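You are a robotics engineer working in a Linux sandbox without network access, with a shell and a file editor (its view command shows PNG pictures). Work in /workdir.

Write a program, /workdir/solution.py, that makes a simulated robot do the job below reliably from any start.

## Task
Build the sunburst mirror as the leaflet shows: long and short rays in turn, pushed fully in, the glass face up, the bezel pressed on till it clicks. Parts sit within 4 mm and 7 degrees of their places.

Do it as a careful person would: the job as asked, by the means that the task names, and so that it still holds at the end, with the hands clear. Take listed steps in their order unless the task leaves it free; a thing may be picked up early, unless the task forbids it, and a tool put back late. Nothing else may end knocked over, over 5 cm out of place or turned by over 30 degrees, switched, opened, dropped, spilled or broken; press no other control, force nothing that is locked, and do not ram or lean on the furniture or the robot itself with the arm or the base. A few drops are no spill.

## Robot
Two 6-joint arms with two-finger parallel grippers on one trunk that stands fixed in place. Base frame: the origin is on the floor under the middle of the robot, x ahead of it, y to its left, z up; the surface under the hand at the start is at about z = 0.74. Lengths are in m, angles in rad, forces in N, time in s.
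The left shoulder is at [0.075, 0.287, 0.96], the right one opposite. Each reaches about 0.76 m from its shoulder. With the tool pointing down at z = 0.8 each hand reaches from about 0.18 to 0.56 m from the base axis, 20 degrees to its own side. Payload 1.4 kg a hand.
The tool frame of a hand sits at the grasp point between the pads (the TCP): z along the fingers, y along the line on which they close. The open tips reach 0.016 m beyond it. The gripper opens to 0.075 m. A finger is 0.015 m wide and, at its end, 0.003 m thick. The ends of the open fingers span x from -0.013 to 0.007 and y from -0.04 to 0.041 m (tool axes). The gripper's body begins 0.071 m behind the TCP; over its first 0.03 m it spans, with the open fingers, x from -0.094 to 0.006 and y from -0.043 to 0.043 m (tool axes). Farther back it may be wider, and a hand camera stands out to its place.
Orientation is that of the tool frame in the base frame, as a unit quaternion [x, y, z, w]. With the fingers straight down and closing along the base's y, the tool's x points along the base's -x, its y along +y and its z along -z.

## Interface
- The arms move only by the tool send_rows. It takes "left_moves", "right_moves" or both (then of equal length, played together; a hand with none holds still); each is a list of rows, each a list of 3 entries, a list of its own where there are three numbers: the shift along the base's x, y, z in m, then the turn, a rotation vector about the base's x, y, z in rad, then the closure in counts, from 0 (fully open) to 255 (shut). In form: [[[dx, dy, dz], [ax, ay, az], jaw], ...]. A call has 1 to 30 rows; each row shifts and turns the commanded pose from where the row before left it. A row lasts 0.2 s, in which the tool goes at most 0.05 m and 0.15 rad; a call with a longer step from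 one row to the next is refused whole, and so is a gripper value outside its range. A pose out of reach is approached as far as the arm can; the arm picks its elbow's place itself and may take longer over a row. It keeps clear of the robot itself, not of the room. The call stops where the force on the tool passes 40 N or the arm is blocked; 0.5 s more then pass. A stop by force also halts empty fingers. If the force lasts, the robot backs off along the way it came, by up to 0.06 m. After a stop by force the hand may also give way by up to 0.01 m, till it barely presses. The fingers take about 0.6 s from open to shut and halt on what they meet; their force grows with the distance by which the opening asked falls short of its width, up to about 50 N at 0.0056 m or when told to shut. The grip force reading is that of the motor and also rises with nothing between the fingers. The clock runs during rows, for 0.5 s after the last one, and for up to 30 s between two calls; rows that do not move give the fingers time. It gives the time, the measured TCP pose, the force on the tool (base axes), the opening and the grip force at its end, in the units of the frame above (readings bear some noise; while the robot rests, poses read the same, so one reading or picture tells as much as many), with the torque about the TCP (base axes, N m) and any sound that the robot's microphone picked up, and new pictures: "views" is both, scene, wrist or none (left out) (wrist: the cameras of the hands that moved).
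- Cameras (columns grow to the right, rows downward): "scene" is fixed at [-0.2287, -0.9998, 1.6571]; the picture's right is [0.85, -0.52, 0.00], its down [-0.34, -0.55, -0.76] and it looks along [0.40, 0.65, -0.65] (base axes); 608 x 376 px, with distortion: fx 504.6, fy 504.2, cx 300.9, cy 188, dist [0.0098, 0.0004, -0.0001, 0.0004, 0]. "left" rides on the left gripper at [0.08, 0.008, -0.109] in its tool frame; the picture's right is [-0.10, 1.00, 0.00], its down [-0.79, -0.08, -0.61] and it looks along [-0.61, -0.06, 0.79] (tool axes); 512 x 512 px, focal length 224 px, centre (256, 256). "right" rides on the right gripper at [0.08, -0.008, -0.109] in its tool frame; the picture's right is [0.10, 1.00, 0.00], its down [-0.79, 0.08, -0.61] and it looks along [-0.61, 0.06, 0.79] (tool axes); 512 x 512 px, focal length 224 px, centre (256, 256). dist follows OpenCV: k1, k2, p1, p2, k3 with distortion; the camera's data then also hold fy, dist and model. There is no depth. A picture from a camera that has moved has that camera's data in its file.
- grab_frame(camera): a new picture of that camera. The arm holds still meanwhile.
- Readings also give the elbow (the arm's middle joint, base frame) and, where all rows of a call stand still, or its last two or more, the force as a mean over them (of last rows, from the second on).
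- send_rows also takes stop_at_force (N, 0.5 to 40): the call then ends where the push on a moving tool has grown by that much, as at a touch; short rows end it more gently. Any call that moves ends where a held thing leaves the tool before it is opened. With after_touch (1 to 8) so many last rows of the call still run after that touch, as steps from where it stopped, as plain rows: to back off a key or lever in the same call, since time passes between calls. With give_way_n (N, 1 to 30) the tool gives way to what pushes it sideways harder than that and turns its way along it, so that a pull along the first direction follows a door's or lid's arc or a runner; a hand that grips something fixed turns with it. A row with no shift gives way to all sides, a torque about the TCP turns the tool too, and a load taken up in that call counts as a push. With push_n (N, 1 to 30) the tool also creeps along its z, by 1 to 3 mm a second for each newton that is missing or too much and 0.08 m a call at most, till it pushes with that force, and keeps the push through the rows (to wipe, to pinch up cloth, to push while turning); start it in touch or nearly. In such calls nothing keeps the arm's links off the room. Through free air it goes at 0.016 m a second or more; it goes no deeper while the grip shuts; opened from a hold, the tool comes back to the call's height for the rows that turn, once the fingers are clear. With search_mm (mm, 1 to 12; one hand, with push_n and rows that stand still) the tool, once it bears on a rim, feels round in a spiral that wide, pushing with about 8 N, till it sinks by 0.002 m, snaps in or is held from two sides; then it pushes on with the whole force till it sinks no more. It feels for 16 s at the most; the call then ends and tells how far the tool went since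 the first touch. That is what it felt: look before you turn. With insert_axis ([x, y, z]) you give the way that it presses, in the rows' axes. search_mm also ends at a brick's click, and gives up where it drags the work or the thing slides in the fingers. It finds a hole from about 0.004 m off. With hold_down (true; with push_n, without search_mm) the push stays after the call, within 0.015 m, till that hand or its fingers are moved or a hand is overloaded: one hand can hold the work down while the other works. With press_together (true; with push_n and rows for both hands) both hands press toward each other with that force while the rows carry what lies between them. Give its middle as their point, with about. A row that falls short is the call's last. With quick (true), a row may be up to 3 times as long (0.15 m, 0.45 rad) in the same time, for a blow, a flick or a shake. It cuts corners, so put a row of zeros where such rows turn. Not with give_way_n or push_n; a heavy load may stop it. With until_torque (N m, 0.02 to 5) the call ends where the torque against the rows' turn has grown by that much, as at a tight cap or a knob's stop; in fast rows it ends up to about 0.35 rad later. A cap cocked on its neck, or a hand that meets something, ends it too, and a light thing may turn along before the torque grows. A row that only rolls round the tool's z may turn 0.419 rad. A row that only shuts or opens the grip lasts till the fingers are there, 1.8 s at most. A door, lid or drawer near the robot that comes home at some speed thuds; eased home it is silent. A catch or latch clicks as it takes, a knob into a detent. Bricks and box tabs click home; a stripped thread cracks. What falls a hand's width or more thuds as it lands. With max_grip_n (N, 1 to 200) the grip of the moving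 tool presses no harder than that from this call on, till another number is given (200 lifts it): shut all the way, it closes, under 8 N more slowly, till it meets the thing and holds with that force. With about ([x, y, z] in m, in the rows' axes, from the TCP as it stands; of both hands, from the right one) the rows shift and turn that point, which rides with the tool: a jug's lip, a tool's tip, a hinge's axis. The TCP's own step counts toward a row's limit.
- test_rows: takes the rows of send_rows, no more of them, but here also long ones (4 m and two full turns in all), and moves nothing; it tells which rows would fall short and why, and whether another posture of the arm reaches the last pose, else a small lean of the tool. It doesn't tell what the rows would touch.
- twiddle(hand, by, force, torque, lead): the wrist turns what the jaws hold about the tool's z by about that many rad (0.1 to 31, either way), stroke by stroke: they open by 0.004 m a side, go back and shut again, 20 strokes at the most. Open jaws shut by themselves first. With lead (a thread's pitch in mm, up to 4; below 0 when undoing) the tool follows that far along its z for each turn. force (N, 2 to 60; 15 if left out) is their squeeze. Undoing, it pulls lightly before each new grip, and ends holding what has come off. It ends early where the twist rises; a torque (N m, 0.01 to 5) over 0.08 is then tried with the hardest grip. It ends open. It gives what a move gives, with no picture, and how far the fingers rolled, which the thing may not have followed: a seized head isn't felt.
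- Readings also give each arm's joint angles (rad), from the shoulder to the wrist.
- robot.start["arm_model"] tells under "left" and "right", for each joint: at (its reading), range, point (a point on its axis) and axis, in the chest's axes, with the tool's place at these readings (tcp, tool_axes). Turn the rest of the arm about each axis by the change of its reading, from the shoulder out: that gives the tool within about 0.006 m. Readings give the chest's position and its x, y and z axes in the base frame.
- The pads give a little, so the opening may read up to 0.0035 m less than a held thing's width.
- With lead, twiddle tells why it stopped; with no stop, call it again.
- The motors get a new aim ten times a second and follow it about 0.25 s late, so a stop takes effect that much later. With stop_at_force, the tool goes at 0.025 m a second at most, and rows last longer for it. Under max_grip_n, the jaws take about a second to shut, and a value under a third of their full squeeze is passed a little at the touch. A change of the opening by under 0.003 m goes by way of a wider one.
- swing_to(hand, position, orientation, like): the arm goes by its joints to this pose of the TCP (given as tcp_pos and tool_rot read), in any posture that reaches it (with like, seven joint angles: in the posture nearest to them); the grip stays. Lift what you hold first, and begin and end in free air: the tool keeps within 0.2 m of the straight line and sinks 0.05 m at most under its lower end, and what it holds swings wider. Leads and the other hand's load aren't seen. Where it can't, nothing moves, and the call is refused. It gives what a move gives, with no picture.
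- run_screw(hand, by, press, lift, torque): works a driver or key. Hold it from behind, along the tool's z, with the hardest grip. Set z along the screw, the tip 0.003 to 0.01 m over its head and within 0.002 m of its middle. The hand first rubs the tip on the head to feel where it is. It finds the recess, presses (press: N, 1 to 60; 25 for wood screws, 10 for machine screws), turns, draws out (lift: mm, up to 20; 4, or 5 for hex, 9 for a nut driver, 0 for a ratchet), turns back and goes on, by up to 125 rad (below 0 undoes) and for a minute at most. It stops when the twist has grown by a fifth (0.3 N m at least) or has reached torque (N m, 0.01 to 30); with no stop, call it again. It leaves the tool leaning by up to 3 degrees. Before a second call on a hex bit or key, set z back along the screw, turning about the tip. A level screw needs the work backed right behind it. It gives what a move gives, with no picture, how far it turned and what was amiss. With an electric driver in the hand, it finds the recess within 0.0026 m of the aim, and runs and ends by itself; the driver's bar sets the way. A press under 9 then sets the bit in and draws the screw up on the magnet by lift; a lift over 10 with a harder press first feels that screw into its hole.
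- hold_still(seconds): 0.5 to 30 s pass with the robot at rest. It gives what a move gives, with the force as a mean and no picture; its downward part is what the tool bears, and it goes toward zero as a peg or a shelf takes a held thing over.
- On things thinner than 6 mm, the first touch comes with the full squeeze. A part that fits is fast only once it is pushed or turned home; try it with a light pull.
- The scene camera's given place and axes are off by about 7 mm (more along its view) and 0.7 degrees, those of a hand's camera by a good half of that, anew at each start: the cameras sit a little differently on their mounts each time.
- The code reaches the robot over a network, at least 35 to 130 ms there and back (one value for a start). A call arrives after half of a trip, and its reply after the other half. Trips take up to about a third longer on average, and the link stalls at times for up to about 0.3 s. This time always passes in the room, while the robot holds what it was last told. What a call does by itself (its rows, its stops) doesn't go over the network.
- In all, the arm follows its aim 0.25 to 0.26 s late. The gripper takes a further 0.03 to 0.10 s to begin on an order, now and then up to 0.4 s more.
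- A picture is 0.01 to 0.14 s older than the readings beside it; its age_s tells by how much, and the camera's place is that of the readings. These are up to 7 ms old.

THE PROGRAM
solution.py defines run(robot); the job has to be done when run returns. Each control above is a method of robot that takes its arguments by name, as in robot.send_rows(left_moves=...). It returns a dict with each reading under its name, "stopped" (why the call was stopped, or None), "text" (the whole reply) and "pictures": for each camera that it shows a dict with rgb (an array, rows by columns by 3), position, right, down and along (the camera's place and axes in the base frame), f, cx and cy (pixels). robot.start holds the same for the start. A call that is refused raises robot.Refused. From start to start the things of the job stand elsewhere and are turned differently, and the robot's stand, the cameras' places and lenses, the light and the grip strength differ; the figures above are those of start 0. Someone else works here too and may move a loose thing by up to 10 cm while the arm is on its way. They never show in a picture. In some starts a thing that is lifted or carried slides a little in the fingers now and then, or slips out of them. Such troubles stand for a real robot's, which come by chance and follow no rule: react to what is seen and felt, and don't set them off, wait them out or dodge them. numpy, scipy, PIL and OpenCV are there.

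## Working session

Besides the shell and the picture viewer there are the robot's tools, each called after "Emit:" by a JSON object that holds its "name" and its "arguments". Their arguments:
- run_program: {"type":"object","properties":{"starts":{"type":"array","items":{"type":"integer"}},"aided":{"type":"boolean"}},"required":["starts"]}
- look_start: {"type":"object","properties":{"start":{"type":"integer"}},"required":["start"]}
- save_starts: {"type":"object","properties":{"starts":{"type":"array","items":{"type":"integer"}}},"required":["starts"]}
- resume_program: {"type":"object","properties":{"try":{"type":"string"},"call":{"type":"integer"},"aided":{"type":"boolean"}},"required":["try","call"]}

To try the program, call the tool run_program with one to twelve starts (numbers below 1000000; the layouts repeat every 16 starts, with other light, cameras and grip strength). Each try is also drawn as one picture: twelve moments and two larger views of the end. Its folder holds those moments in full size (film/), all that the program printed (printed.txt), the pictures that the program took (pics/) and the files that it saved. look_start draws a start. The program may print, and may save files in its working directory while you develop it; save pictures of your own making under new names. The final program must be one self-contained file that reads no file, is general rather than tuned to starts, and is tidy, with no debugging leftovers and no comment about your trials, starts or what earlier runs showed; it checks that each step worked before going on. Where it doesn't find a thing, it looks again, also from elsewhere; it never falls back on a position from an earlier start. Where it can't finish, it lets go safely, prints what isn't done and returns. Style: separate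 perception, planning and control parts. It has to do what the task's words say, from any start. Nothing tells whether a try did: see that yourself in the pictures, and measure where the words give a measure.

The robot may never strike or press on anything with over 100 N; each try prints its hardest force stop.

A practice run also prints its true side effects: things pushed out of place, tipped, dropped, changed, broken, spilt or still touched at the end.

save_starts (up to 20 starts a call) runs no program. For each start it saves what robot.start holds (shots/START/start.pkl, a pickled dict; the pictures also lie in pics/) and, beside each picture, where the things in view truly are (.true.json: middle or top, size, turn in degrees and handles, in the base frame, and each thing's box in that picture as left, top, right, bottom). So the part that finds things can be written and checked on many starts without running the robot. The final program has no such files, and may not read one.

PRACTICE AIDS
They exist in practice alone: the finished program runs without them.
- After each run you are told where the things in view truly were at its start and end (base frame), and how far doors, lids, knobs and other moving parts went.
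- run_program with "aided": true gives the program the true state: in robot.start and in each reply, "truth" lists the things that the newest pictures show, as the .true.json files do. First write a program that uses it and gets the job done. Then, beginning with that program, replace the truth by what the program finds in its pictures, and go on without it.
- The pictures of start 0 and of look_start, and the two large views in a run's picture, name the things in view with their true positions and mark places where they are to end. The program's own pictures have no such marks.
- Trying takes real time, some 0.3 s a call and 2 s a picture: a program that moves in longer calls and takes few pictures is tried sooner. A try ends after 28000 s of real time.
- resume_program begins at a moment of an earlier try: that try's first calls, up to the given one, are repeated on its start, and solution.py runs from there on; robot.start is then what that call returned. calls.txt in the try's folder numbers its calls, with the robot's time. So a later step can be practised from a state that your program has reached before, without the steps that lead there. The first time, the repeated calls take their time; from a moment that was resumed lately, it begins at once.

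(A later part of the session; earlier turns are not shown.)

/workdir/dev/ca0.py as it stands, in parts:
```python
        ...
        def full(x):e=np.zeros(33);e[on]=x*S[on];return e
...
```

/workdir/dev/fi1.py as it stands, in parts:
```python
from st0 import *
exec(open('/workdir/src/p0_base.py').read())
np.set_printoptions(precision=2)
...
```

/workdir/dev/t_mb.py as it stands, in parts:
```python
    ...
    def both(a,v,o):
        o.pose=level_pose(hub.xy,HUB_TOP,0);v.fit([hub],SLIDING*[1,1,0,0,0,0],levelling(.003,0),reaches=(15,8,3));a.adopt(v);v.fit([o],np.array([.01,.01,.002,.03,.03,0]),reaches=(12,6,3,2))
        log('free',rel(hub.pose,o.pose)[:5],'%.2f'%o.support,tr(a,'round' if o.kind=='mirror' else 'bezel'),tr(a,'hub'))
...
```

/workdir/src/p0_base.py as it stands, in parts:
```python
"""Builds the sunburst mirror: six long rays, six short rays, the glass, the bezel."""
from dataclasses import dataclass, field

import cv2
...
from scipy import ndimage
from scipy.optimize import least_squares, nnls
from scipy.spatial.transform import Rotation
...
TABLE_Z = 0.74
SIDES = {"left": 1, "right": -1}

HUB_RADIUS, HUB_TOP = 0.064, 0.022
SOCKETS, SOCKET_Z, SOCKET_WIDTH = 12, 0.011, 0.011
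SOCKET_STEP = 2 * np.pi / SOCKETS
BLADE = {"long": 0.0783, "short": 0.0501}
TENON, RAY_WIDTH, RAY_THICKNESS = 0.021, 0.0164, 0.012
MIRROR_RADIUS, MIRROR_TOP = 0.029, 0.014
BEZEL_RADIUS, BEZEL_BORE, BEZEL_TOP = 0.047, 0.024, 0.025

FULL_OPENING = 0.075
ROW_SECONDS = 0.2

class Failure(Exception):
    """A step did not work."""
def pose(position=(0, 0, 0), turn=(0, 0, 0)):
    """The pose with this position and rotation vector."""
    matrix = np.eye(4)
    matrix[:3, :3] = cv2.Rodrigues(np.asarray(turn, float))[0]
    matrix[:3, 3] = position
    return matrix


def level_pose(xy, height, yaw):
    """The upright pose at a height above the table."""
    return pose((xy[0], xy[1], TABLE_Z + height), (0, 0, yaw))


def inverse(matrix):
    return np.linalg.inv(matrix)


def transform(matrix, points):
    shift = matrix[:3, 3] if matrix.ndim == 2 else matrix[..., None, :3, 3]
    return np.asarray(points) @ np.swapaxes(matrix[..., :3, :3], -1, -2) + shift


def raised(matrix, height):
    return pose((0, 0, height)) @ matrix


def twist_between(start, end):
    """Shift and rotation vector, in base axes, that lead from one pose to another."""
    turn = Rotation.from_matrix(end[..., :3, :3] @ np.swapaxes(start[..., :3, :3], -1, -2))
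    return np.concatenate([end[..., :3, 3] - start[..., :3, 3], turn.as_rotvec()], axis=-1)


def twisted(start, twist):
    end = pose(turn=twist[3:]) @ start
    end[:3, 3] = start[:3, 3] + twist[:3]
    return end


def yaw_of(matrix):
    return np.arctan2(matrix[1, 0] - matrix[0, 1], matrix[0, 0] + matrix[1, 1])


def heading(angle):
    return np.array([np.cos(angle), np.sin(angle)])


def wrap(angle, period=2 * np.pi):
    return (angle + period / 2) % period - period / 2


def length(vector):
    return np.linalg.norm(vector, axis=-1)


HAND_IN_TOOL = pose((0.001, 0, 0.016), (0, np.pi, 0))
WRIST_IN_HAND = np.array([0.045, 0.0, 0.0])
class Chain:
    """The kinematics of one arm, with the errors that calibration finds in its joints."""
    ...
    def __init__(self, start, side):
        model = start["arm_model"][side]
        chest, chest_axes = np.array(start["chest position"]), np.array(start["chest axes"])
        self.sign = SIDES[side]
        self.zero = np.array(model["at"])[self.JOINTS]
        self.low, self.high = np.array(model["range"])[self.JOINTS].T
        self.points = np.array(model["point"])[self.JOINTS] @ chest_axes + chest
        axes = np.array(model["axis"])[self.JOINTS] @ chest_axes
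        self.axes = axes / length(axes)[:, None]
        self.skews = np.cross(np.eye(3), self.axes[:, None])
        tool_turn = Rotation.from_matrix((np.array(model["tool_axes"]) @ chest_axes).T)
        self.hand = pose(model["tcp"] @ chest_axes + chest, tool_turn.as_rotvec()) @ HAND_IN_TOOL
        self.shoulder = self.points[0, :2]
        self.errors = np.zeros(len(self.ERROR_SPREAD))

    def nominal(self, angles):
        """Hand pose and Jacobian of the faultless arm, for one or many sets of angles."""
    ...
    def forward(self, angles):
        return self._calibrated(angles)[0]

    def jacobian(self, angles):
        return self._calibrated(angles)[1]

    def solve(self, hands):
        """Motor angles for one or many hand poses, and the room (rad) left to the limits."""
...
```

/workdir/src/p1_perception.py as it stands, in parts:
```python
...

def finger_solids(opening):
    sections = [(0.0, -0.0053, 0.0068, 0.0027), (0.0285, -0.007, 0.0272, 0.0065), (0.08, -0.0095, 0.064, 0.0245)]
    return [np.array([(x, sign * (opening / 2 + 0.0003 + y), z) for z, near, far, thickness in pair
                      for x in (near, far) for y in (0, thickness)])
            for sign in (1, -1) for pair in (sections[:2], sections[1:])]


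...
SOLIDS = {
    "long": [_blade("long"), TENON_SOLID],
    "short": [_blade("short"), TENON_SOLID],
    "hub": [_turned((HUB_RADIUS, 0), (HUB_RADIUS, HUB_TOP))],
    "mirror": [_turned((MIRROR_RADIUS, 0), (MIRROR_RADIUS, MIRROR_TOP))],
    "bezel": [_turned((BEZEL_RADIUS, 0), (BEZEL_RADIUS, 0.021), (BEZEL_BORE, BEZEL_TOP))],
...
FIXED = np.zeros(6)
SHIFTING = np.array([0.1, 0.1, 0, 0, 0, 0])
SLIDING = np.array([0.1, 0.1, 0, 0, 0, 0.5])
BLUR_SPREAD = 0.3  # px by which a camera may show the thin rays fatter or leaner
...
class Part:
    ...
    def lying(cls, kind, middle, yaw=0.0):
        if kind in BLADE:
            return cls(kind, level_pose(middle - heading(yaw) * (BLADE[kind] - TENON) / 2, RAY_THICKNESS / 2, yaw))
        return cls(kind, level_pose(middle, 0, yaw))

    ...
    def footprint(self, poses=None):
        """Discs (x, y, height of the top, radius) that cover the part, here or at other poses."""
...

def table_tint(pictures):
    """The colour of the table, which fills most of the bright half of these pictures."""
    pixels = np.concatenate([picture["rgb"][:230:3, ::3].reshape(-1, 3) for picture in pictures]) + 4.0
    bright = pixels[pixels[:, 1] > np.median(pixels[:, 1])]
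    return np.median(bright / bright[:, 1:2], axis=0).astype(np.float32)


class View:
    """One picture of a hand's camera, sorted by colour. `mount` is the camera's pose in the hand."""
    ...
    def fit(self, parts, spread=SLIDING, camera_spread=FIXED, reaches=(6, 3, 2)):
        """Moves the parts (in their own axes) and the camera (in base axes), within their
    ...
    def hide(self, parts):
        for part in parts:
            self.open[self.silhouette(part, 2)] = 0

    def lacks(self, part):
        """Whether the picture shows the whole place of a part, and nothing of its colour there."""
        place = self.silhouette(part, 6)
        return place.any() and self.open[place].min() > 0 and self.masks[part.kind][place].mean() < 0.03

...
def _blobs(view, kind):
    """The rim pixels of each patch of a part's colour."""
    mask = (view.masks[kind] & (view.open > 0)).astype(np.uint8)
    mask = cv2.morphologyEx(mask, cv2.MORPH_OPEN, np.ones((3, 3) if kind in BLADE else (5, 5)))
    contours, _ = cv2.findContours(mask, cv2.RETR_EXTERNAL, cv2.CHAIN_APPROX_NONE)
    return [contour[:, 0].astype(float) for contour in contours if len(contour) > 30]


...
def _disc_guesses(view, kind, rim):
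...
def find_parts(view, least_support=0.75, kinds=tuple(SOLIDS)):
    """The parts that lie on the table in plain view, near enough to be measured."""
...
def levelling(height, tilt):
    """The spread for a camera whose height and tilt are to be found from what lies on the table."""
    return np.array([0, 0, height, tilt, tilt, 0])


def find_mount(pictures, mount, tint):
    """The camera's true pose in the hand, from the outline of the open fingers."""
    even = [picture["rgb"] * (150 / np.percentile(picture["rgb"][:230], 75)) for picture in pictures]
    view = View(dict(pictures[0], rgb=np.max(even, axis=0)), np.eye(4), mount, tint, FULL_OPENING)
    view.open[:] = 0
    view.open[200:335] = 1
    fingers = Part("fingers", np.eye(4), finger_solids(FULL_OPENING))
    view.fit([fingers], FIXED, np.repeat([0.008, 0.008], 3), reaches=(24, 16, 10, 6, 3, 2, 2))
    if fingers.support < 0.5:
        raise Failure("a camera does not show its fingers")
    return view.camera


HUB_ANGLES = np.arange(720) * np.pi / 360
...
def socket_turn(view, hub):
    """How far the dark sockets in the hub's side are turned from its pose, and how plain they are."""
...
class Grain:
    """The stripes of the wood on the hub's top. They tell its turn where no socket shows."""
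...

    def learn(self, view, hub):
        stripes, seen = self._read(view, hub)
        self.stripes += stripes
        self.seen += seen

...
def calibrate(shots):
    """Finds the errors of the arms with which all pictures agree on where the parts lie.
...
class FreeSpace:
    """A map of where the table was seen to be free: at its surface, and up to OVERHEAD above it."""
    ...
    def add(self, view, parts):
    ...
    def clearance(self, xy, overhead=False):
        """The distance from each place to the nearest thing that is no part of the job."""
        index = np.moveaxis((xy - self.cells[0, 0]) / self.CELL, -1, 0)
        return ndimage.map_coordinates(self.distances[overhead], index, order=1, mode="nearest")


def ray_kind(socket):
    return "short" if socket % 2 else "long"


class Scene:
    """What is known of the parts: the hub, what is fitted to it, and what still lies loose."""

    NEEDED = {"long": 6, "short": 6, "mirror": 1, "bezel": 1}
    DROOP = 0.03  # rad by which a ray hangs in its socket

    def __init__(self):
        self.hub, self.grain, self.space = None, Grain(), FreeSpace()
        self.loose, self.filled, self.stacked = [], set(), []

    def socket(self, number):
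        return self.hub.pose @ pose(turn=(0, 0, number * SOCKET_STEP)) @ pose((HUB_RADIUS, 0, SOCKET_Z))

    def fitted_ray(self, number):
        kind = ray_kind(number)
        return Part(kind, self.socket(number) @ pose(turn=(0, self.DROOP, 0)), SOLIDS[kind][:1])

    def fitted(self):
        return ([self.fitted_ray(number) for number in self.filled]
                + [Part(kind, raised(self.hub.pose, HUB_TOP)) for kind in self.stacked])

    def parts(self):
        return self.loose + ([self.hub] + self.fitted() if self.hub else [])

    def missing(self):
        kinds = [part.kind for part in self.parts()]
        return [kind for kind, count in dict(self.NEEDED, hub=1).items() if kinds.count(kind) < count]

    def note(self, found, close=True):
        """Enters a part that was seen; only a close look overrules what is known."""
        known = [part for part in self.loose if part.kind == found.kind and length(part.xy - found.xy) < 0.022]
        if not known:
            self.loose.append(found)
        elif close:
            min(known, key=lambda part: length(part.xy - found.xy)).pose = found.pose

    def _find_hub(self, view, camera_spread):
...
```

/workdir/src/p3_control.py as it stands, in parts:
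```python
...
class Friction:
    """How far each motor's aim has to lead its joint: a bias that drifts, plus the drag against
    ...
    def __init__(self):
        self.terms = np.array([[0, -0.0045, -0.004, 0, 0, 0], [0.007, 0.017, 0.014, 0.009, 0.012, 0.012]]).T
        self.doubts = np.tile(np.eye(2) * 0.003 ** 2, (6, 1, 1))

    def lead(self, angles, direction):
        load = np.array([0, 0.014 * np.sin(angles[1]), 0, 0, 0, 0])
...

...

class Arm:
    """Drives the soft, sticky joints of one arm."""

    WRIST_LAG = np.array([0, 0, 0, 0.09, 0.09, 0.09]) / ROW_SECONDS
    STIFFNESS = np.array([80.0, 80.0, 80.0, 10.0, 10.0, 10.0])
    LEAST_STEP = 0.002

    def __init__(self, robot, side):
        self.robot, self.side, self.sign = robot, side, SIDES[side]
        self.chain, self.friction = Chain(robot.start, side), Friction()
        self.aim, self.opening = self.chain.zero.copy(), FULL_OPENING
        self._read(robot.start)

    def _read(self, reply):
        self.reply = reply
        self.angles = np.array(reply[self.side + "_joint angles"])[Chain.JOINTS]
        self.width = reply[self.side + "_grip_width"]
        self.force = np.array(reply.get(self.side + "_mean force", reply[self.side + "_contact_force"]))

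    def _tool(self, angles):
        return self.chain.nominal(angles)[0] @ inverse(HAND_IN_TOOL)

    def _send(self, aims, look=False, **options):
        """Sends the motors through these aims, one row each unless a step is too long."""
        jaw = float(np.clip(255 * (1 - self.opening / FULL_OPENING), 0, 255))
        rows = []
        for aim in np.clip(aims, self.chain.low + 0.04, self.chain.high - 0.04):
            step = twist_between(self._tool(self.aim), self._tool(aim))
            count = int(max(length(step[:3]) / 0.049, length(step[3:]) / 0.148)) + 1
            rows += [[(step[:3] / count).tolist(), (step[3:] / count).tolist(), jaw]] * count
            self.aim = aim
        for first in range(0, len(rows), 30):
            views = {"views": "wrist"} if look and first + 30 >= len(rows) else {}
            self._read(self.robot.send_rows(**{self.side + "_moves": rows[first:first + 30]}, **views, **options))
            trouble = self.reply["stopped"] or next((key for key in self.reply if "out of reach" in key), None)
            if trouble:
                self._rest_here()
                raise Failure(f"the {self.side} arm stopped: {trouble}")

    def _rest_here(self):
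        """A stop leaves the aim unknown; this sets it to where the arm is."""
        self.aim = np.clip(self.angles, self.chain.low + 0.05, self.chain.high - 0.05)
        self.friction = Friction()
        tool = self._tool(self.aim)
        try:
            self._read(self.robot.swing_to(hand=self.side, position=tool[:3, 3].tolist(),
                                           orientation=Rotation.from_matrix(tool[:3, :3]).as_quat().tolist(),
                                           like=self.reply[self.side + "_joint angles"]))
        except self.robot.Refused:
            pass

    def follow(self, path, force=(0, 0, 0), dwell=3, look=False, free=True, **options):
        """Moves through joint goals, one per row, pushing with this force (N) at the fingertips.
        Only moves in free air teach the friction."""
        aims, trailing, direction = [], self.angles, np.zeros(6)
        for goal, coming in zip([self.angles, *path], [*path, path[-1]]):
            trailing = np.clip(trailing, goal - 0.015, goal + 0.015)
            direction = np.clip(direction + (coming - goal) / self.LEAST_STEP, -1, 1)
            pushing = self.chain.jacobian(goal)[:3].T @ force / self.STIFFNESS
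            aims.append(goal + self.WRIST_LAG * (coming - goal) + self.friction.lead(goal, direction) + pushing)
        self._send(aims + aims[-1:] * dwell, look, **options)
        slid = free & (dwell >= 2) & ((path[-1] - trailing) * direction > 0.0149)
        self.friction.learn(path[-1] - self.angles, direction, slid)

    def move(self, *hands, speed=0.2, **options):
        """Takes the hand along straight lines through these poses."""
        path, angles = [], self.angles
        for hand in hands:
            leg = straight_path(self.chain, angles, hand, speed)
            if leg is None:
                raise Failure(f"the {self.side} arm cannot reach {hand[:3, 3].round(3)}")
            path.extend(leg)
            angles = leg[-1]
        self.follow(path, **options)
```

View /workdir/dev/m.jpg

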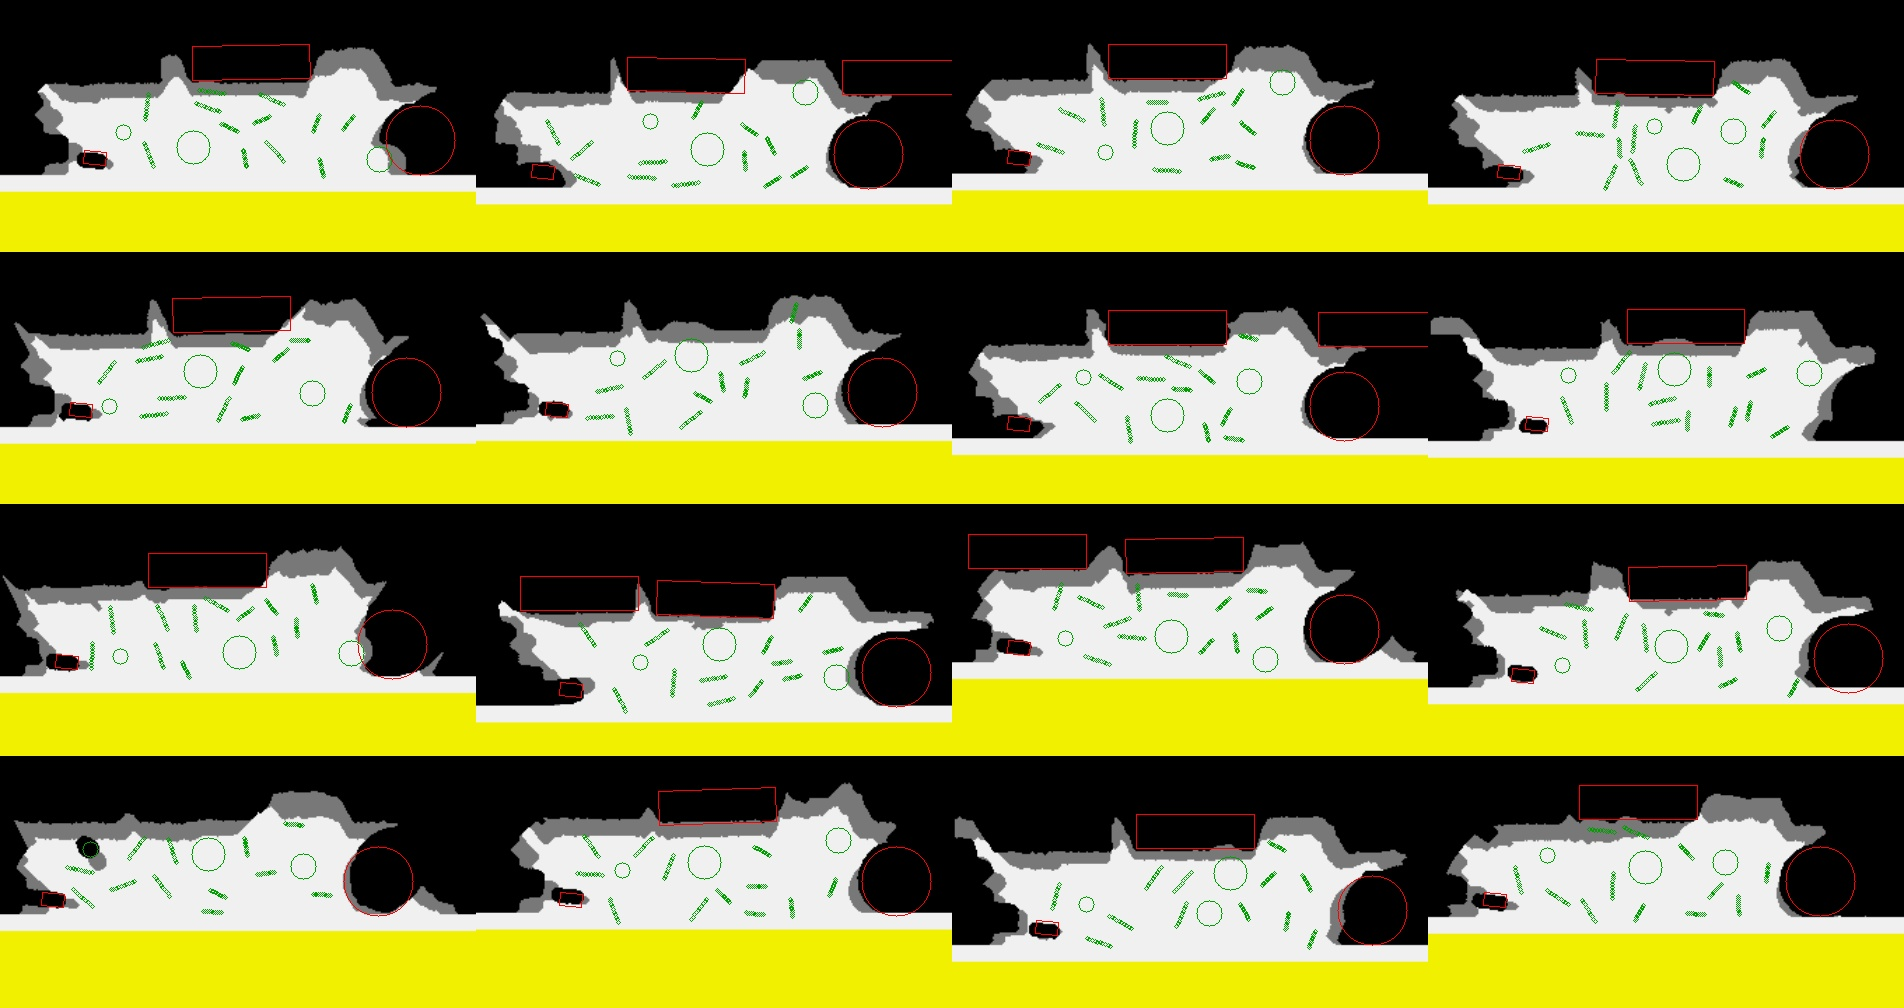

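```bash
cd /workdir; python3 - <<'EOF'
s=open('src/p1_perception.py').read()
s=s[:s.index("def ray_kind(socket)")]+'''def ray_kind(socket):
    return "short" if socket % 2 else "long"


class Scene:
    """What is known of the parts: the hub, what is fitted to it, and what still lies loose.
    A fitted part is filed under its place: the number of a socket, "mirror" or "bezel"."""

    COUNTS = {"hub": 1, "long": 6, "short": 6, "mirror": 1, "bezel": 1}
    DROOP = 0.03  # rad by which a ray hangs in its socket

    def __init__(self):
        self.hub, self.grain, self.space = None, Grain(), FreeSpace()
        self.loose, self.fitted = [], {}

    def assembly(self):
        return [self.hub, *self.fitted.values()] if self.hub else []

    def parts(self):
        return self.loose + self.assembly()

    def missing(self):
        kinds = [part.kind for part in self.parts()]
        return sum(max(count - kinds.count(kind), 0) for kind, count in self.COUNTS.items())

    def socket(self, number):
        return self.hub.pose @ pose(turn=(0, 0, number * SOCKET_STEP)) @ pose((HUB_RADIUS, 0, SOCKET_Z))

    def gap(self, ray, number):
        """How far a ray's shoulder stands off a socket."""
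        return (inverse(self.socket(number)) @ ray.pose)[0, 3]

    def attach(self, part, place):
        self.loose = [other for other in self.loose if other is not part]
        self.fitted[place] = part
        if part.kind in BLADE:
            part.pose = self.socket(place) @ pose((max(self.gap(part, place), 0), 0, 0), (0, self.DROOP, 0))
            part.solids = SOLIDS[part.kind][:1]
        else:
            part.pose = level_pose(part.xy, HUB_TOP, part.yaw)

    def place_hub(self, new):
        change = new @ inverse(self.hub.pose)
        for part in self.fitted.values():
            part.pose = change @ part.pose
        self.hub.pose = new

    def note(self, found, close):
        """Enters a part that was seen. Only a close look overrules what is known."""
        known = [part for part in self.parts() if part.kind == found.kind and length(part.xy - found.xy) < 0.022]
        if known:
            part = min(known, key=lambda part: length(part.xy - found.xy))
            if close and part in self.loose:
                part.pose = found.pose if part.kind in BLADE else level_pose(found.xy, 0, part.yaw)
            return part
        if found.kind == "hub":
            self.hub = self.hub or found
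        else:
            self.loose.append(found)
        return found

    def _follow_hub(self, view, camera_spread):
        """Finds the hub near its last pose, or else anywhere by its grain."""
        camera, whole = view.camera, view.open
        elsewhere = [guess.pose for rim in _blobs(view, "hub") for guess in _disc_guesses(view, "hub", rim)]
        for start in [self.hub.pose] + elsewhere:
            hub = Part("hub", start)
            if length(hub.centre - camera[:3, 3]) > 0.42:
                continue
            view.fit([hub], SLIDING, reaches=(24, 12, 6))
            view.open = whole.copy()
            view.hide(self.fitted.values() if length(hub.xy - self.hub.xy) < 0.01 else [])
            view.fit([hub], SLIDING, camera_spread + levelling(0.002, 0))
            turn, likeness = self.grain.turn(view, hub)
            view.camera, view.open = camera, whole
            if hub.shown > 0.12 and hub.support > 0.4 and (likeness > 0.5 or start is self.hub.pose and hub.support > 0.7):
                self.place_hub(level_pose(hub.xy, 0, hub.yaw + turn * (likeness > 0.5)))
                return True
        return False

    def observe(self, view, camera_spread, held=None):
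        """Levels the view, brings the parts that it shows up to date and returns them."""
        view.hide([held] if held else [])
        seen = self.assembly() if self.hub and self._follow_hub(view, camera_spread) else []
        whole = view.open.copy()
        view.hide(self.fitted.values())
        found = find_parts(view, 0.55, [kind for kind in SOLIDS if kind != "hub" or not self.hub])
        hubs = [Part("hub", self.hub.pose)] if seen else []
        view.fit(found + hubs, SLIDING, camera_spread)
        for hub in hubs:
            self.place_hub(hub.pose)
        seen += [self.note(part, length(part.centre - view.camera[:3, 3]) < 0.3) for part in found if part.support > 0.7]
        self.loose = [part for part in self.loose if part in seen or not view.lacks(part)]
        view.open = whole
        return seen

    def measure_rays(self, view):
        """Measures the fitted rays that are in plain view. Returns their numbers."""
        measured = []
        for number in set(self.fitted) & set(range(SOCKETS)):
            known = self.fitted[number]
            guesses = [Part(known.kind, self.socket(number) @ pose((gap, 0, 0), (0, self.DROOP, 0)), known.solids)
                       for gap in (0, 0.008, 0.016)]
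            for guess in guesses:
                view.fit([guess], np.array([0.01, 0.0003, 0, 0, 0, 0.03]))
            ray = max(guesses, key=lambda guess: guess.support)
            if ray.shown > 0.75 and ray.support > 0.6:
                known.pose = ray.pose
                measured.append(number)
        return measured
'''
s=s.replace('''    def learn(self, view, hub):''','''    def axis(self, view, hub):
        """The direction of the stripes, from the hub's x."""
        energy = np.sum(self._read(view, hub)[0] ** 2, axis=0)
        return np.angle(energy @ np.exp(2j * HUB_ANGLES)) / 2

    def learn(self, view, hub):''')
s=s.replace("SHIFTING = np.array([0.1, 0.1, 0, 0, 0, 0])\n","")
s=s.replace('''def finger_solids(opening):
    sections = [(0.0, -0.0053, 0.0068, 0.0027), (0.0285, -0.007, 0.0272, 0.0065), (0.08, -0.0095, 0.064, 0.0245)]
''','''def finger_solids(opening):
''').replace("for pair in (sections[:2], sections[1:])]","for pair in (FINGER[:2], FINGER[1:])]")
open('src/p1_perception.py','w').write(s)
s=open('src/p0_base.py').read()
s=s.replace('''FULL_OPENING = 0.075
''','''# Sections through a finger: z, least x, greatest x, thickness.
FINGER = np.array([(0.0, -0.0053, 0.0068, 0.0027), (0.0285, -0.007, 0.0272, 0.0065), (0.08, -0.0095, 0.064, 0.0245)])
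FULL_OPENING = 0.075
''').replace("from dataclasses import dataclass, field\n","from collections import Counter, deque\nfrom dataclasses import dataclass\nfrom itertools import product\n").replace("least_squares, nnls","least_squares")
open('src/p0_base.py','w').write(s)
EOF
cat > src/p2_planning.py <<'EOF'


# ======================================================================================
# Planning
# ======================================================================================

HOVER = 0.055  # height of the fingertips between two places
TRUNK_FRONT, TRUNK_TOP = 0.16, -0.085  # the plate that bears the arms, from the chest
FEED_ANGLE = np.radians(62)  # from here, on its own side, an arm feeds a ray by its first joint alone

OPENING = {"long": 0.03, "short": 0.03, "hub": FULL_OPENING, "mirror": FULL_OPENING, "bezel": 0.044}
GRIP_WIDTH = {"long": 0.016, "short": 0.016, "hub": 0.064, "mirror": 0.0565, "bezel": 0.021}
RAY_GRIP = pose((0.018, 0, -0.004))

# Stances of the left hand: x, y, height, yaw and forward lean in degrees.
REST = (0.27, 0.36, 0.17, 0, 0)
SURVEY = [(0.28, 0.14, 0.18, -15, 0), (0.39, 0.10, 0.17, -25, 20), (0.38, 0.16, 0.15, -95, 5),
          (0.39, 0.38, 0.17, 10, 20), (0.37, 0.36, 0.16, 85, 5), REST]
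SEARCH = [(0.31, 0.44, 0.14, 55, 0), (0.41, 0.44, 0.13, 40, 10), (0.42, 0.26, 0.12, -5, 20),
          (0.41, 0.10, 0.12, -45, 10), (0.32, 0.08, 0.14, -75, 0), (0.29, 0.26, 0.14, -60, 0), (0.3, 0.26, 0.14, 70, 0)]


def stance(sign, x, y, height, yaw, lean):
    return level_pose((x, sign * y), height, sign * np.radians(yaw)) @ pose(turn=(0, -np.radians(lean), 0))


def backed_off(hand, distance=HOVER):
    return hand @ pose((0, 0, distance))


def shortfall(value, wanted, scale):
    """A cost that grows as a value falls below what is wanted."""
    return (np.maximum(wanted - value, 0) / scale) ** 2


def _grasps(kind):
    """The ways to hold a part, as hand poses in its frame, and how much each is to be avoided."""
    turns = [pose(turn=(0, 0, angle)) for angle in np.arange(24) * np.pi / 12]
    if kind in BLADE:
        upright = [(pose((shift, 0, 0)) @ RAY_GRIP @ turns[half], 20 * abs(shift) + half / 40)
                   for shift in (0, -0.009, 0.007, 0.02) for half in (0, 12) if shift < 0.3 * BLADE[kind]]
    elif kind == "bezel":
        wall = (BEZEL_RADIUS + BEZEL_BORE) / 2
        upright = [(turn @ pose((-0.004, sign * wall, 0.016)), 0) for turn in turns for sign in (1, -1)]
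    else:
        upright = [(raised(turn, HUB_TOP - 0.003 if kind == "hub" else 0.005), 0) for turn in turns]
    leans = product(np.radians([0, 12, -12, 24, -24, -35]), np.radians([0, 10, -10, 20, -20, 30, -30] if kind in BLADE else [0]))
    hands, costs = [], []
    for (hand, cost), (pitch, roll) in product(upright, leans):
        if np.hypot(pitch, roll) < np.radians(40):
            hands.append(hand @ pose((0, 0, 0.003 * abs(pitch) + 0.007 * abs(roll)), (roll, 0, 0)) @ pose(turn=(0, pitch, 0)))
            costs.append(cost + abs(pitch) * (1 if kind in BLADE else 4) + 4 * abs(roll))
    return np.array(hands), np.array(costs)


GRASPS = {kind: _grasps(kind) for kind in SOLIDS}


def hand_points(opening):
    """Points on the fingers, the gripper's body and the camera."""
    points = [*product((-0.006, 0.094), (-0.043, 0.043), (0.087, 0.16)), *product((-0.1, -0.06), (-0.03, 0.03), (0.105, 0.16))]
    for z in (0, 0.008, 0.016, 0.028, 0.045, 0.062):
        near, far, thickness = (np.interp(z, FINGER[:, 0], column) for column in FINGER[:, 1:].T)
        points += product((near, (near + far) / 2, far), np.outer((1, -1), (opening / 2, opening / 2 + thickness)).flat, [z])
    return np.array(points)


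def distance_to(discs, points):
    """The distance from each point to the nearest of the posts that stand on these discs."""
    least = np.ones(points.shape[:-1])
    for x, y, top, radius in discs:
        aside = np.hypot(points[..., 0] - x, points[..., 1] - y) - radius
        least = np.minimum(least, aside if points.shape[-1] == 2 else np.maximum(aside, points[..., 2] - top))
    return least


def straight_path(chain, start, hand, speed, pivot):
    """Joint goals, one per row, that take a point of the hand straight to where it is in a pose."""
    end, room = chain.solve(hand)
    if room < -0.04:
        raise Failure(f"an arm cannot reach {hand[:3, 3].round(3).tolist()}")
    first = chain.forward(start)
    distance = max(length(hand[:3, 3] - first[:3, 3]), 0.2 * np.abs(end - start)[3:].max())
    shares = np.linspace(0, 1, int(distance / (speed * ROW_SECONDS)) + 2)[1:, None]
    blend = start + shares * (end - start)
    hands = chain.forward(blend)
    places = (1 - shares) * transform(first, pivot) + shares * transform(hand, pivot)
    hands[:, :3, 3] = places - hands[:, :3, :3] @ pivot
    path, room = chain.solve(hands)
    return np.where(room[:, None] > -0.04, path, blend)


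def motion_of(jacobian, hand, held):
    """How a frame that rides on the hand shifts and turns with each joint."""
    lever = (hand @ held - hand)[:3, 3]
    return np.r_[jacobian[:3] + np.cross(jacobian[3:].T, lever).T, jacobian[3:]]


def trimming_step(motion, miss, scatter):
    """The small joint step that best makes up for a miss. Every joint that moves adds its
    scatter, so as few as will do are used."""
    best, least = np.zeros(6), miss @ miss
    for moving in np.array(list(product((0, 1), repeat=6)))[1:]:
        step = np.linalg.lstsq(motion * moving, miss, rcond=None)[0] * moving
        left = np.sum((miss - motion @ step) ** 2) + np.sum((motion * moving * scatter) ** 2)
        if left < least and np.all(np.abs(step) >= moving * np.maximum(scatter, 0.002)):
            best, least = step, left
    return best


def feeling_path(height):
    """Places for a tenon's end, in the frame of its socket: pressing lightly, it wags down the hub's side."""
    steps = np.arange(22)
    wagging = np.c_[-0.002 - 0.0003 * steps, np.where(steps % 4 < 2, 0.0008, -0.0008), height - 0.00016 * steps]
    return np.r_[[(0, 0, height)], wagging, wagging[-1:] * (1.2, 0, 1)]


@dataclass
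class Move:
    side: str
    grasp: int
    target: np.ndarray


class Planner:
    """Chooses arms, grasps, places and routes."""

    def __init__(self, scene, chains, chest):
        self.scene, self.chains = scene, chains
        self.trunk = np.array([chest[0] + TRUNK_FRONT, chest[2] + TRUNK_TOP])
        self.spot = None
        self.misses = Counter()

    def choose_spot(self):
        """Finds where between the arms there is room to build the sunburst."""
        space, places = self.scene.space, np.outer(np.arange(0.3, 0.46, 0.005), (1, 0))
        cost = (shortfall(space.clearance(places), 0.18, 0.01) + shortfall(places[:, 0] - space.front, 0.15, 0.03)
                + ((places[:, 0] - 0.36) / 0.05) ** 2)
        self.spot = places[np.argmin(cost)]

    def _obstacles(self, part):
        spared = self.scene.assembly() if part is self.scene.hub else [part]
        return [disc for other in self.scene.parts() if other not in spared for disc in other.footprint()]

    def hand_cost(self, side, hands, opening, part=None):
        """How awkward these poses are for a hand that works on a part; infinite if out of reach."""
        chain, space = self.chains[side], self.scene.space
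        angles, room = chain.solve(hands)
        fine = room > 0
        cost = np.full(len(hands), np.inf)
        if fine.any():
            room = np.minimum(room[fine], chain.solve(raised(hands[fine], HOVER))[1])
            points = transform(hands[fine], hand_points(opening))
            xy, height = points[..., :2], points[..., 2] - TABLE_Z
            to_trunk = (points[..., ::2] - self.trunk).max(axis=-1).min(axis=-1)
            to_overhang = np.where(np.abs(height - space.OVERHEAD) < 0.022, space.clearance(xy, True), 1).min(axis=-1)
            cost[fine] = (shortfall(distance_to(self._obstacles(part), points).min(axis=-1), 0.008, 0.003)
                          + shortfall((space.clearance(xy) + 0.3 * height).min(axis=-1), 0.025, 0.015)
                          + shortfall(to_overhang, 0.02, 0.03) + shortfall(to_trunk, 0.03, 0.01)
                          + shortfall(room, 0.12, 0.1) + 0.05 * angles[fine, 5] ** 2
                          + np.where((room > 0) & (to_trunk > 0.005), 0, np.inf))
        return cost

    def best_pose(self, hands, opening, part=None, sides=tuple(SIDES), bias=0):
        """The arm and the one of these hand poses that suit each other best."""
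        costs = np.array([self.hand_cost(side, np.array(hands), opening, part) + bias for side in sides])
        if not np.isfinite(costs.min()):
            raise Failure("no arm reaches the hub")
        side, index = np.unravel_index(np.argmin(costs), costs.shape)
        return sides[side], hands[index]

    def move(self, part, offers):
        """The best way to take a part to one of the poses on offer: for each arm, poses and their costs."""
        grasps, awkward = GRASPS[part.kind]
        best, least = None, np.inf
        for side, (targets, costs) in offers.items():
            missed = [self.misses[part, side, grasp] for grasp in range(len(grasps))]
            taking = awkward + missed + self.hand_cost(side, part.pose @ grasps, OPENING[part.kind], part)
            chosen = np.argsort(taking)[:min(600 // len(targets), np.isfinite(taking).sum())]
            if len(chosen):
                ends = (np.array(targets)[:, None] @ grasps[chosen]).reshape(-1, 4, 4)
                putting = self.hand_cost(side, ends, OPENING[part.kind], part).reshape(len(targets), -1)
                total = taking[chosen] + putting + np.array(costs)[:, None]
                target, grasp = np.unravel_index(np.argmin(total), total.shape)
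                if total.min() < least:
                    best, least = Move(side, chosen[grasp], targets[target]), total.min()
        if best is None:
            raise Failure(f"no arm can move the {NAMES[part.kind]}")
        return best

    def _work_area(self):
        """Discs that cover the sunburst, the lanes for feeding it and the hub's way there."""
        sweep = HUB_RADIUS + BLADE["long"] + 0.008
        area = [(*self.spot, 0, sweep)] + [(*self.spot + 0.14 * heading(sign * FEED_ANGLE), 0, 0.045) for sign in (1, -1)]
        width = sweep if self.scene.fitted else HUB_RADIUS + 0.004
        if length(self.scene.hub.xy - self.spot) > 0.03:
            area += [(*place, 0, width) for place in np.linspace(self.scene.hub.xy, self.spot, 8)]
        return area

    def in_the_way(self):
        """The loose parts in the work area, the outermost first."""
        area = self._work_area()
        gaps = {part: np.min(distance_to(area, part.footprint()[:, :2]) - part.footprint()[:, 3]) for part in self.scene.loose}
        return sorted((part for part in gaps if gaps[part] < 0.006), key=gaps.get, reverse=True)

    def parking(self, part):
        """Free poses for a part outside the work area, with their costs."""
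        space = self.scene.space
        places = np.mgrid[space.front + 0.04:0.56:0.02, -0.56:0.56:0.02].reshape(2, -1).T
        yaws = part.yaw + np.radians([0, 45, -45, 90, -90] if part.kind in BLADE else [0, 60, -60])
        poses = np.repeat([Part.lying(part.kind, np.zeros(2), yaw).pose for yaw in yaws], len(places), axis=0)
        places = np.tile(places, (len(yaws), 1))
        poses[:, :2, 3] += places
        discs = part.footprint(poses)
        xy, radius = discs[..., :2], discs[0, 0, 3]
        reach = np.min([length(places - chain.shoulder) for chain in self.chains.values()], axis=0)
        cost = (shortfall(distance_to(self._obstacles(part) + self._work_area(), xy).min(axis=1) - radius, 0.026, 0.007)
                + shortfall(space.clearance(xy, True).min(axis=1) - radius, 0.03, 0.015)
                + shortfall(xy[..., 0].min(axis=1) - radius - space.front, 0.04, 0.015)
                + shortfall(0.44, reach, 0.04) + shortfall(places[:, 0], 0.29, 0.04) + 4 * length(places - part.xy))
        best = np.argsort(cost)[:40]
        return poses[best], cost[best]

    def feeding_lanes(self, favoured):
        """For each arm, where it lays a ray down before feeding it."""
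        return {side: ([lane(level_pose(self.spot, 0, sign * FEED_ANGLE) @ pose((HUB_RADIUS, 0, SOCKET_Z)))],
                       [0.5 * (side != favoured)]) for side, sign in SIDES.items()}

    def next_socket(self, kind, side):
        """The empty socket for this kind of ray that is nearest to an arm's lane, and the turn to there."""
        turns = {number: wrap(SIDES[side] * FEED_ANGLE - yaw_of(self.scene.socket(number)))
                 for number in range(SOCKETS) if ray_kind(number) == kind and number not in self.scene.fitted}
        number = min(turns, key=lambda number: abs(turns[number]))
        return number, turns[number]

    def way_out(self, part):
        """The shift that takes a barely lifted part from under anything that may overhang it."""
        shifts = np.array([size * heading(angle) for size in (0, 0.02, 0.04, 0.06) for angle in np.arange(16) * np.pi / 8])
        discs = part.footprint()
        xy, radius = discs[:, :2] + shifts[:, None], discs[0, 3]
        tall = [disc for disc in self._obstacles(part) if disc[2] > TABLE_Z + RAY_THICKNESS + 0.001]
        cost = (shortfall(self.scene.space.clearance(xy, True).min(axis=1) - radius, 0.035, 0.015)
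                + shortfall(distance_to(tall, xy).min(axis=1) - radius, 0.006, 0.002) + 10 * length(shifts))
        return shifts[np.argmin(cost)]

    def route(self, start, goal):
        """Poses that lead from one place above the table to another, higher where clutter is near."""
        line = np.linspace(start[:2, 3], goal[:2, 3], 20)
        cluttered = length(line[0] - line[-1]) > 0.06 and self.scene.space.clearance(line, True)[4:-4].min() < 0.04
        level = TABLE_Z + (0.1 if cluttered else HOVER)
        return [raised(hand, level - hand[2, 3]) for hand in (start, goal) if hand[2, 3] < level - 0.015] + [goal]


def lane(socket):
    """Where a ray lies on the table, ready for this socket."""
    return socket @ pose((TENON + 0.012, 0, RAY_THICKNESS / 2 - SOCKET_Z))


def viewpoint(target, azimuth, aside, height, lean, mount):
    """The hand pose whose camera is so far before and above a place on the table."""
    return level_pose(target - aside * heading(azimuth), height, azimuth) @ pose(turn=(0, -lean, 0)) @ pose(-mount[:3, 3])
EOF
python3 - <<'EOF'
s=open('/workdir/src/p3_control.py').read()
s=s[:s.index("class Arm:")].replace("[0.007, 0.017, 0.014, 0.009, 0.012, 0.012]","[0.01, 0.018, 0.014, 0.0105, 0.014, 0.014]").replace("np.eye(2) * 0.003 ** 2","np.diag([0.004, 0.003]) ** 2")+'''class Arm:
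    """Drives the soft, sticky joints of one arm, and works its gripper and its camera."""

    WRIST_LAG = np.array([0, 0, 0, 0.09, 0.09, 0.09]) / ROW_SECONDS
    STIFFNESS = np.array([80.0, 80.0, 80.0, 10.0, 10.0, 10.0])
    PLAY = np.array([0.006, 0.002, 0, 0.003, 0.004, 0.004])
    LEAST_STEP, LONG_STEP = 0.002, 0.015

    def __init__(self, robot, side):
        self.robot, self.side, self.sign = robot, side, SIDES[side]
        self.chain, self.friction = Chain(robot.start, side), Friction()
        self.aim = self.angles = self.chain.zero
        self.opening, self.heard = FULL_OPENING, ""
        self.offset = np.zeros(6)  # from where the joints put the hand to where the last picture did
        self.held, self.in_hand = None, None
        picture = robot.start["pictures"][side]
        axes = Rotation.from_matrix(np.transpose([picture["right"], picture["down"], picture["along"]]))
        self.mount, self.tint = inverse(self.chain.hand) @ pose(picture["position"], axes.as_rotvec()), None
        self._read(robot.start)

    @property
    def hand(self):
        return twisted(self.chain.forward(self.angles), self.offset)

    def _read(self, reply):
        self.reply = reply
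        motors = np.array(reply[self.side + "_joint angles"])[Chain.JOINTS]
        self.angles = np.clip(self.angles, motors - self.PLAY / 2, motors + self.PLAY / 2)
        self.width = reply[self.side + "_grip_width"]
        self.heard += str(reply.get("heard", ""))
        if self.held:
            self.held.pose = self.hand @ self.in_hand

    def _tool(self, angles):
        return self.chain.nominal(angles)[0] @ inverse(HAND_IN_TOOL)

    def _send(self, aims, **options):
        """Sends the motors through these aims, one row each unless a step is too long."""
        jaw = float(np.clip(255 * (1 - self.opening / FULL_OPENING), 0, 255))
        rows = []
        for aim in np.clip(aims, self.chain.low + 0.04, self.chain.high - 0.04):
            step = twist_between(self._tool(self.aim), self._tool(aim))
            count = int(max(length(step[:3]) / 0.049, length(step[3:]) / 0.148)) + 1
            rows += [[(step[:3] / count).tolist(), (step[3:] / count).tolist(), jaw]] * count
            self.aim = aim
        for first in range(0, len(rows), 30):
            self._read(self.robot.send_rows(**{self.side + "_moves": rows[first:first + 30]}, **options))
            trouble = self.reply["stopped"] or next((key for key in self.reply if "out of reach" in key), None)
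            if trouble:
                self._rest_here()
                raise Failure(f"the {self.side} arm stopped: {trouble}")

    def _rest_here(self):
        """A stop leaves the aim unknown; this sets it to where the arm is."""
        self.aim = np.clip(self.angles, self.chain.low + 0.05, self.chain.high - 0.05)
        self.friction = Friction()
        tool = self._tool(self.aim)
        with suppress(self.robot.Refused):
            self._read(self.robot.swing_to(hand=self.side, position=tool[:3, 3].tolist(),
                                           orientation=Rotation.from_matrix(tool[:3, :3]).as_quat().tolist(),
                                           like=self.reply[self.side + "_joint angles"]))

    def follow(self, path, force=(0, 0, 0), free=False):
        """Moves through joint goals, one per row, pushing with this force (N) at the fingertips.
        Only moves that end in free air teach the friction."""
        aims, direction, turned_at = [], np.zeros(6), self.angles
        for goal, coming in zip([self.angles, *path], [*path, path[-1]]):
            turned_at = np.where(direction * (coming - goal) < 0, goal, turned_at)
            direction = np.clip(direction + (coming - goal) / self.LEAST_STEP, -1, 1)
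            pushing = self.chain.jacobian(goal)[:3].T @ force / self.STIFFNESS
            aims.append(goal + self.WRIST_LAG * (coming - goal) + self.friction.lead(goal, direction) + pushing)
        self.angles = turned_at
        self._send(aims + aims[-1:] * 2)
        self.friction.learn(path[-1] - self.angles, direction, free & ((path[-1] - turned_at) * direction > self.LONG_STEP))

    def move(self, *hands, speed=0.16, pivot=WRIST_IN_HAND, force=(0, 0, 0), free=True):
        """Takes the hand along straight lines through these poses, with a short halt at each."""
        path = [self.angles]
        for hand in hands:
            leg = straight_path(self.chain, path[-1], twisted(hand, -self.offset), speed, pivot)
            path += [*leg, leg[-1]]
        self.follow(path[1:], force, free)

    def trim(self, held, goal, tolerance):
        """Brings a frame that rides on the hand within a tolerance, in the goal's axes, of that goal."""
        weights = np.kron(np.eye(2), goal[:3, :3].T) / np.array(tolerance)[:, None]
        for _ in range(4):
            miss = weights @ twist_between(self.hand @ held, goal)
            motion = weights @ motion_of(self.chain.jacobian(self.angles), self.hand, held)
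            step = trimming_step(motion, miss, Friction.SCATTER)
            if np.abs(miss).max() < 1 or not step.any():
                return
            self.follow([self.angles + step / 2, self.angles + step])

    def feel(self, held, places):
        """Leads a point that rides on the hand through nearby places, mainly by the joints that stick least."""
        ease = np.array([1, 0.05, 0.05, 0.5, 2, 2])
        motion = motion_of(self.chain.jacobian(self.angles), self.hand, held)[:3]
        self.follow(self.angles + (places - (self.hand @ held)[:3, 3]) @ np.linalg.pinv(motion * ease).T * ease)

    def set_jaws(self, opening):
        self.opening = min(opening, FULL_OPENING)
        self._send([self.aim] * 2)

    def picture(self):
        self._send([self.aim], views="wrist")
        return self.reply["pictures"][self.side]

    def view(self):
        picture = self.picture()
        return View(picture, self.hand, self.mount, self.tint, self.width)

    def adopt(self, view):
        """Takes the hand to be where a levelled view puts it."""
        self.offset = twist_between(self.chain.forward(self.angles), view.hand)
        self._read(self.reply)
'''
open('/workdir/src/p3_control.py','w').write(s)
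s=open('/workdir/src/p0_base.py').read()
s=s.replace("from dataclasses","from contextlib import suppress\nfrom dataclasses").replace('''SIDES = {"left": 1, "right": -1}
''','''SIDES = {"left": 1, "right": -1}
NAMES = {"hub": "hub", "long": "long ray", "short": "short ray", "mirror": "mirror", "bezel": "bezel"}
''')
open('/workdir/src/p0_base.py','w').write(s)
EOF
cat > src/p4_job.py <<'EOF'


class Hands:
    """What the two arms can do with the parts. One works at a time while the other rests aside."""

    def __init__(self, robot):
        self.arms = {side: Arm(robot, side) for side in SIDES}
        self.arm = self.arms["left"]
        self.scene = Scene()
        chains = {side: arm.chain for side, arm in self.arms.items()}
        self.planner = Planner(self.scene, chains, robot.start["chest position"])
        self.view = None

    def use(self, side):
        if side != self.arm.side:
            self.rest()
            self.arm = self.arms[side]
        return self.arm

    def rest(self):
        self.travel(stance(self.arm.sign, *REST))

    def rise(self):
        """Takes the hand, with what it holds, up and clear of the parts."""
        arm, hand = self.arm, self.arm.hand
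        base = arm.held.pose[2, 3] if arm.held else hand[2, 3]
        lack = TABLE_Z + HOVER - base
        if lack > 0.015 and not arm.held:
            arm.move(backed_off(hand, lack), speed=0.07)
        elif lack > 0.015:
            low, shift = raised(hand, 0.017), self.planner.way_out(arm.held) * (base < TABLE_Z + 0.015)
            way = [low, pose((*shift, 0)) @ low] if shift.any() else []
            arm.move(*way, pose((*shift, lack)) @ hand, speed=0.07)

    def travel(self, goal, opening=None):
        self.rise()
        self.arm.opening = self.arm.opening if opening is None else opening
        self.arm.move(*self.planner.route(self.arm.hand, goal))

    def look(self, level=True):
        """Brings the hand, what it holds and the scene up to date. Returns the parts in view."""
        arm = self.arm
        if level:
            arm.offset = np.zeros(6)
        view = self.view = arm.view()
        if arm.held:
            self._check_grip()
            if level:
                view.fit([arm.held], np.array([0.005, 0.002, 0.0005, 0.005, 0.02, 0.03]), reaches=(12, 6, 3, 2))
                arm.in_hand = inverse(view.hand) @ arm.held.pose
        seen = self.scene.observe(view, levelling(0.002, 0.006) * level, arm.held)
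        arm.adopt(view)
        return seen

    def find(self, part, level=True):
        if part not in self.look(level):
            raise Failure(f"the {NAMES[part.kind]} is not where it was")

    def _check_grip(self):
        kind = self.arm.held.kind
        if not -0.003 < self.arm.width - GRIP_WIDTH[kind] < 0.006:
            raise Failure(f"the {NAMES[kind]} is not in the fingers as it should be")

    def reach(self, part, grasp):
        """Brings the open fingers round a part."""
        for _ in range(3):
            expected = part.pose @ grasp
            self.travel(backed_off(expected), OPENING[part.kind])
            self.find(part)
            change = twist_between(expected, part.pose @ grasp)
            if length(change[3:]) > 0.4 or length(change[:3]) > 0.03:
                break
            if length(change[:3]) < 0.015:
                self.arm.move(backed_off(part.pose @ grasp, 0.024), speed=0.08)
                self.arm.trim(np.eye(4), backed_off(part.pose @ grasp, 0.024), (0.003, 0.002, 0.006, 0.04, 0.04, 0.04))
                self.arm.move(part.pose @ grasp, speed=0.05, free=False)
                return
        raise Failure(f"the {NAMES[part.kind]} has moved")

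    def grip(self, part):
        arm = self.arm
        arm.set_jaws(0)
        arm.held, arm.in_hand = part, inverse(arm.hand) @ part.pose
        self._check_grip()

    def release(self, gap=0.012):
        self.arm.held = None
        self.arm.set_jaws(self.arm.width + gap)

    def take(self, part, move):
        self.use(move.side)
        self.planner.misses[part, move.side, move.grasp] += 1
        self.reach(part, GRASPS[part.kind][0][move.grasp])
        self.grip(part)
        self.planner.misses[part, move.side, move.grasp] -= 1

    def carry_over(self, target):
        """Takes the held part to above a pose and looks at both."""
        self.travel(raised(target, TABLE_Z + HOVER - target[2, 3]) @ inverse(self.arm.in_hand))
        return self.look()

    def set_down(self, target):
        arm, part = self.arm, self.arm.held
        hand = target @ inverse(arm.in_hand)
        arm.move(raised(hand, 0.024), speed=0.08)
        arm.move(raised(hand, -0.002), speed=0.05, free=False)
        self.release()
        part.pose = Part.lying(part.kind, part.xy, part.yaw).pose

    def park(self, part):
        """Moves a part out of the work area."""
        places = self.planner.parking(part)
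        move = self.planner.move(part, dict.fromkeys(SIDES, places))
        self.take(part, move)
        self.carry_over(move.target)
        self.set_down(move.target)

    def slide_hub(self, turn, favoured):
        """Slides the hub by its collar to the work spot, turning it on the way."""
        hub = self.scene.hub
        target = level_pose(self.planner.spot, 0, hub.yaw + turn)
        self.take(hub, self.planner.move(hub, {side: ([target], [side != favoured]) for side in SIDES}))
        arm, self.arm.held = self.arm, None
        height = arm.hand[2, 3] - TABLE_Z
        end = target @ inverse(arm.in_hand)
        arm.move(raised(end, TABLE_Z + height - end[2, 3]), speed=0.07, pivot=np.zeros(3), force=(0, 0, 1), free=False)
        reached = arm.hand @ arm.in_hand
        self.scene.place_hub(level_pose(reached[:2, 3], 0, yaw_of(reached)))
        self.release()
        self.rise()
        self.find(hub)

    def let_go(self):
        """Leaves whatever the hand holds on a safe place and draws the hand back."""
        arm, part = self.arm, self.arm.held
        if part and arm.width > 0.006 and part.pose[2, 3] > TABLE_Z + 0.018:
            targets, costs = self.planner.parking(part)
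            hands = targets @ inverse(arm.in_hand)
            target = self.planner.best_pose(hands, OPENING[part.kind], part, [arm.side], costs)[1] @ arm.in_hand
            self.travel(raised(target, HOVER) @ inverse(arm.in_hand))
            self.set_down(target)
        elif part or arm.opening == 0:
            if part in self.scene.loose:
                self.scene.loose.remove(part)
            self.release()
        self.rise()


# ======================================================================================
# The job
# ======================================================================================

class Builder:
    """The steps of the leaflet."""

    ATTEMPTS = 7
    HOME, ALLOWED_GAP = 0.0012, 0.0025

    def __init__(self, robot):
        self.hands = Hands(robot)
        self.scene, self.planner = self.hands.scene, self.hands.planner
        self.start_pictures = robot.start["pictures"]
        self.search_heights = deque([0.0025, 0.004, 0.001])
        self.given_up = 0  # how many parts the last search left unfound
        self.clicked = self.checked = False

    def build(self):
        self.survey()
        self.persist(self.study_hub)
        self.fit_rays()
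        self.persist(self.fit_mirror)
        self.persist(self.fit_bezel)
        self.fit_rays()

    def persist(self, step, *arguments):
        """Repeats a step, after freeing the hand and a fresh look, until it works."""
        for attempt in range(self.ATTEMPTS):
            try:
                if attempt:
                    self.recover()
                return step(*arguments)
            except Failure:
                if attempt == self.ATTEMPTS - 1:
                    raise

    def recover(self):
        hands = self.hands
        hands.let_go()
        with suppress(Failure):
            hands.travel(backed_off(hands.arm.hand, max(TABLE_Z + 0.11 - hands.arm.hand[2, 3], 0)), FULL_OPENING)
        hands.look()

    def survey(self):
        """Looks over the table with both hands, and learns their errors from the same pictures."""
        shots = []
        for arm in self.hands.arms.values():
            arm.move(stance(arm.sign, *REST))
        for arm in self.hands.arms.values():
            pictures, postures = [], []
            for place in SURVEY:
                arm.move(stance(arm.sign, *place))
                pictures.append(arm.picture())
                postures.append(arm.angles)
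            arm.tint = table_tint(pictures)
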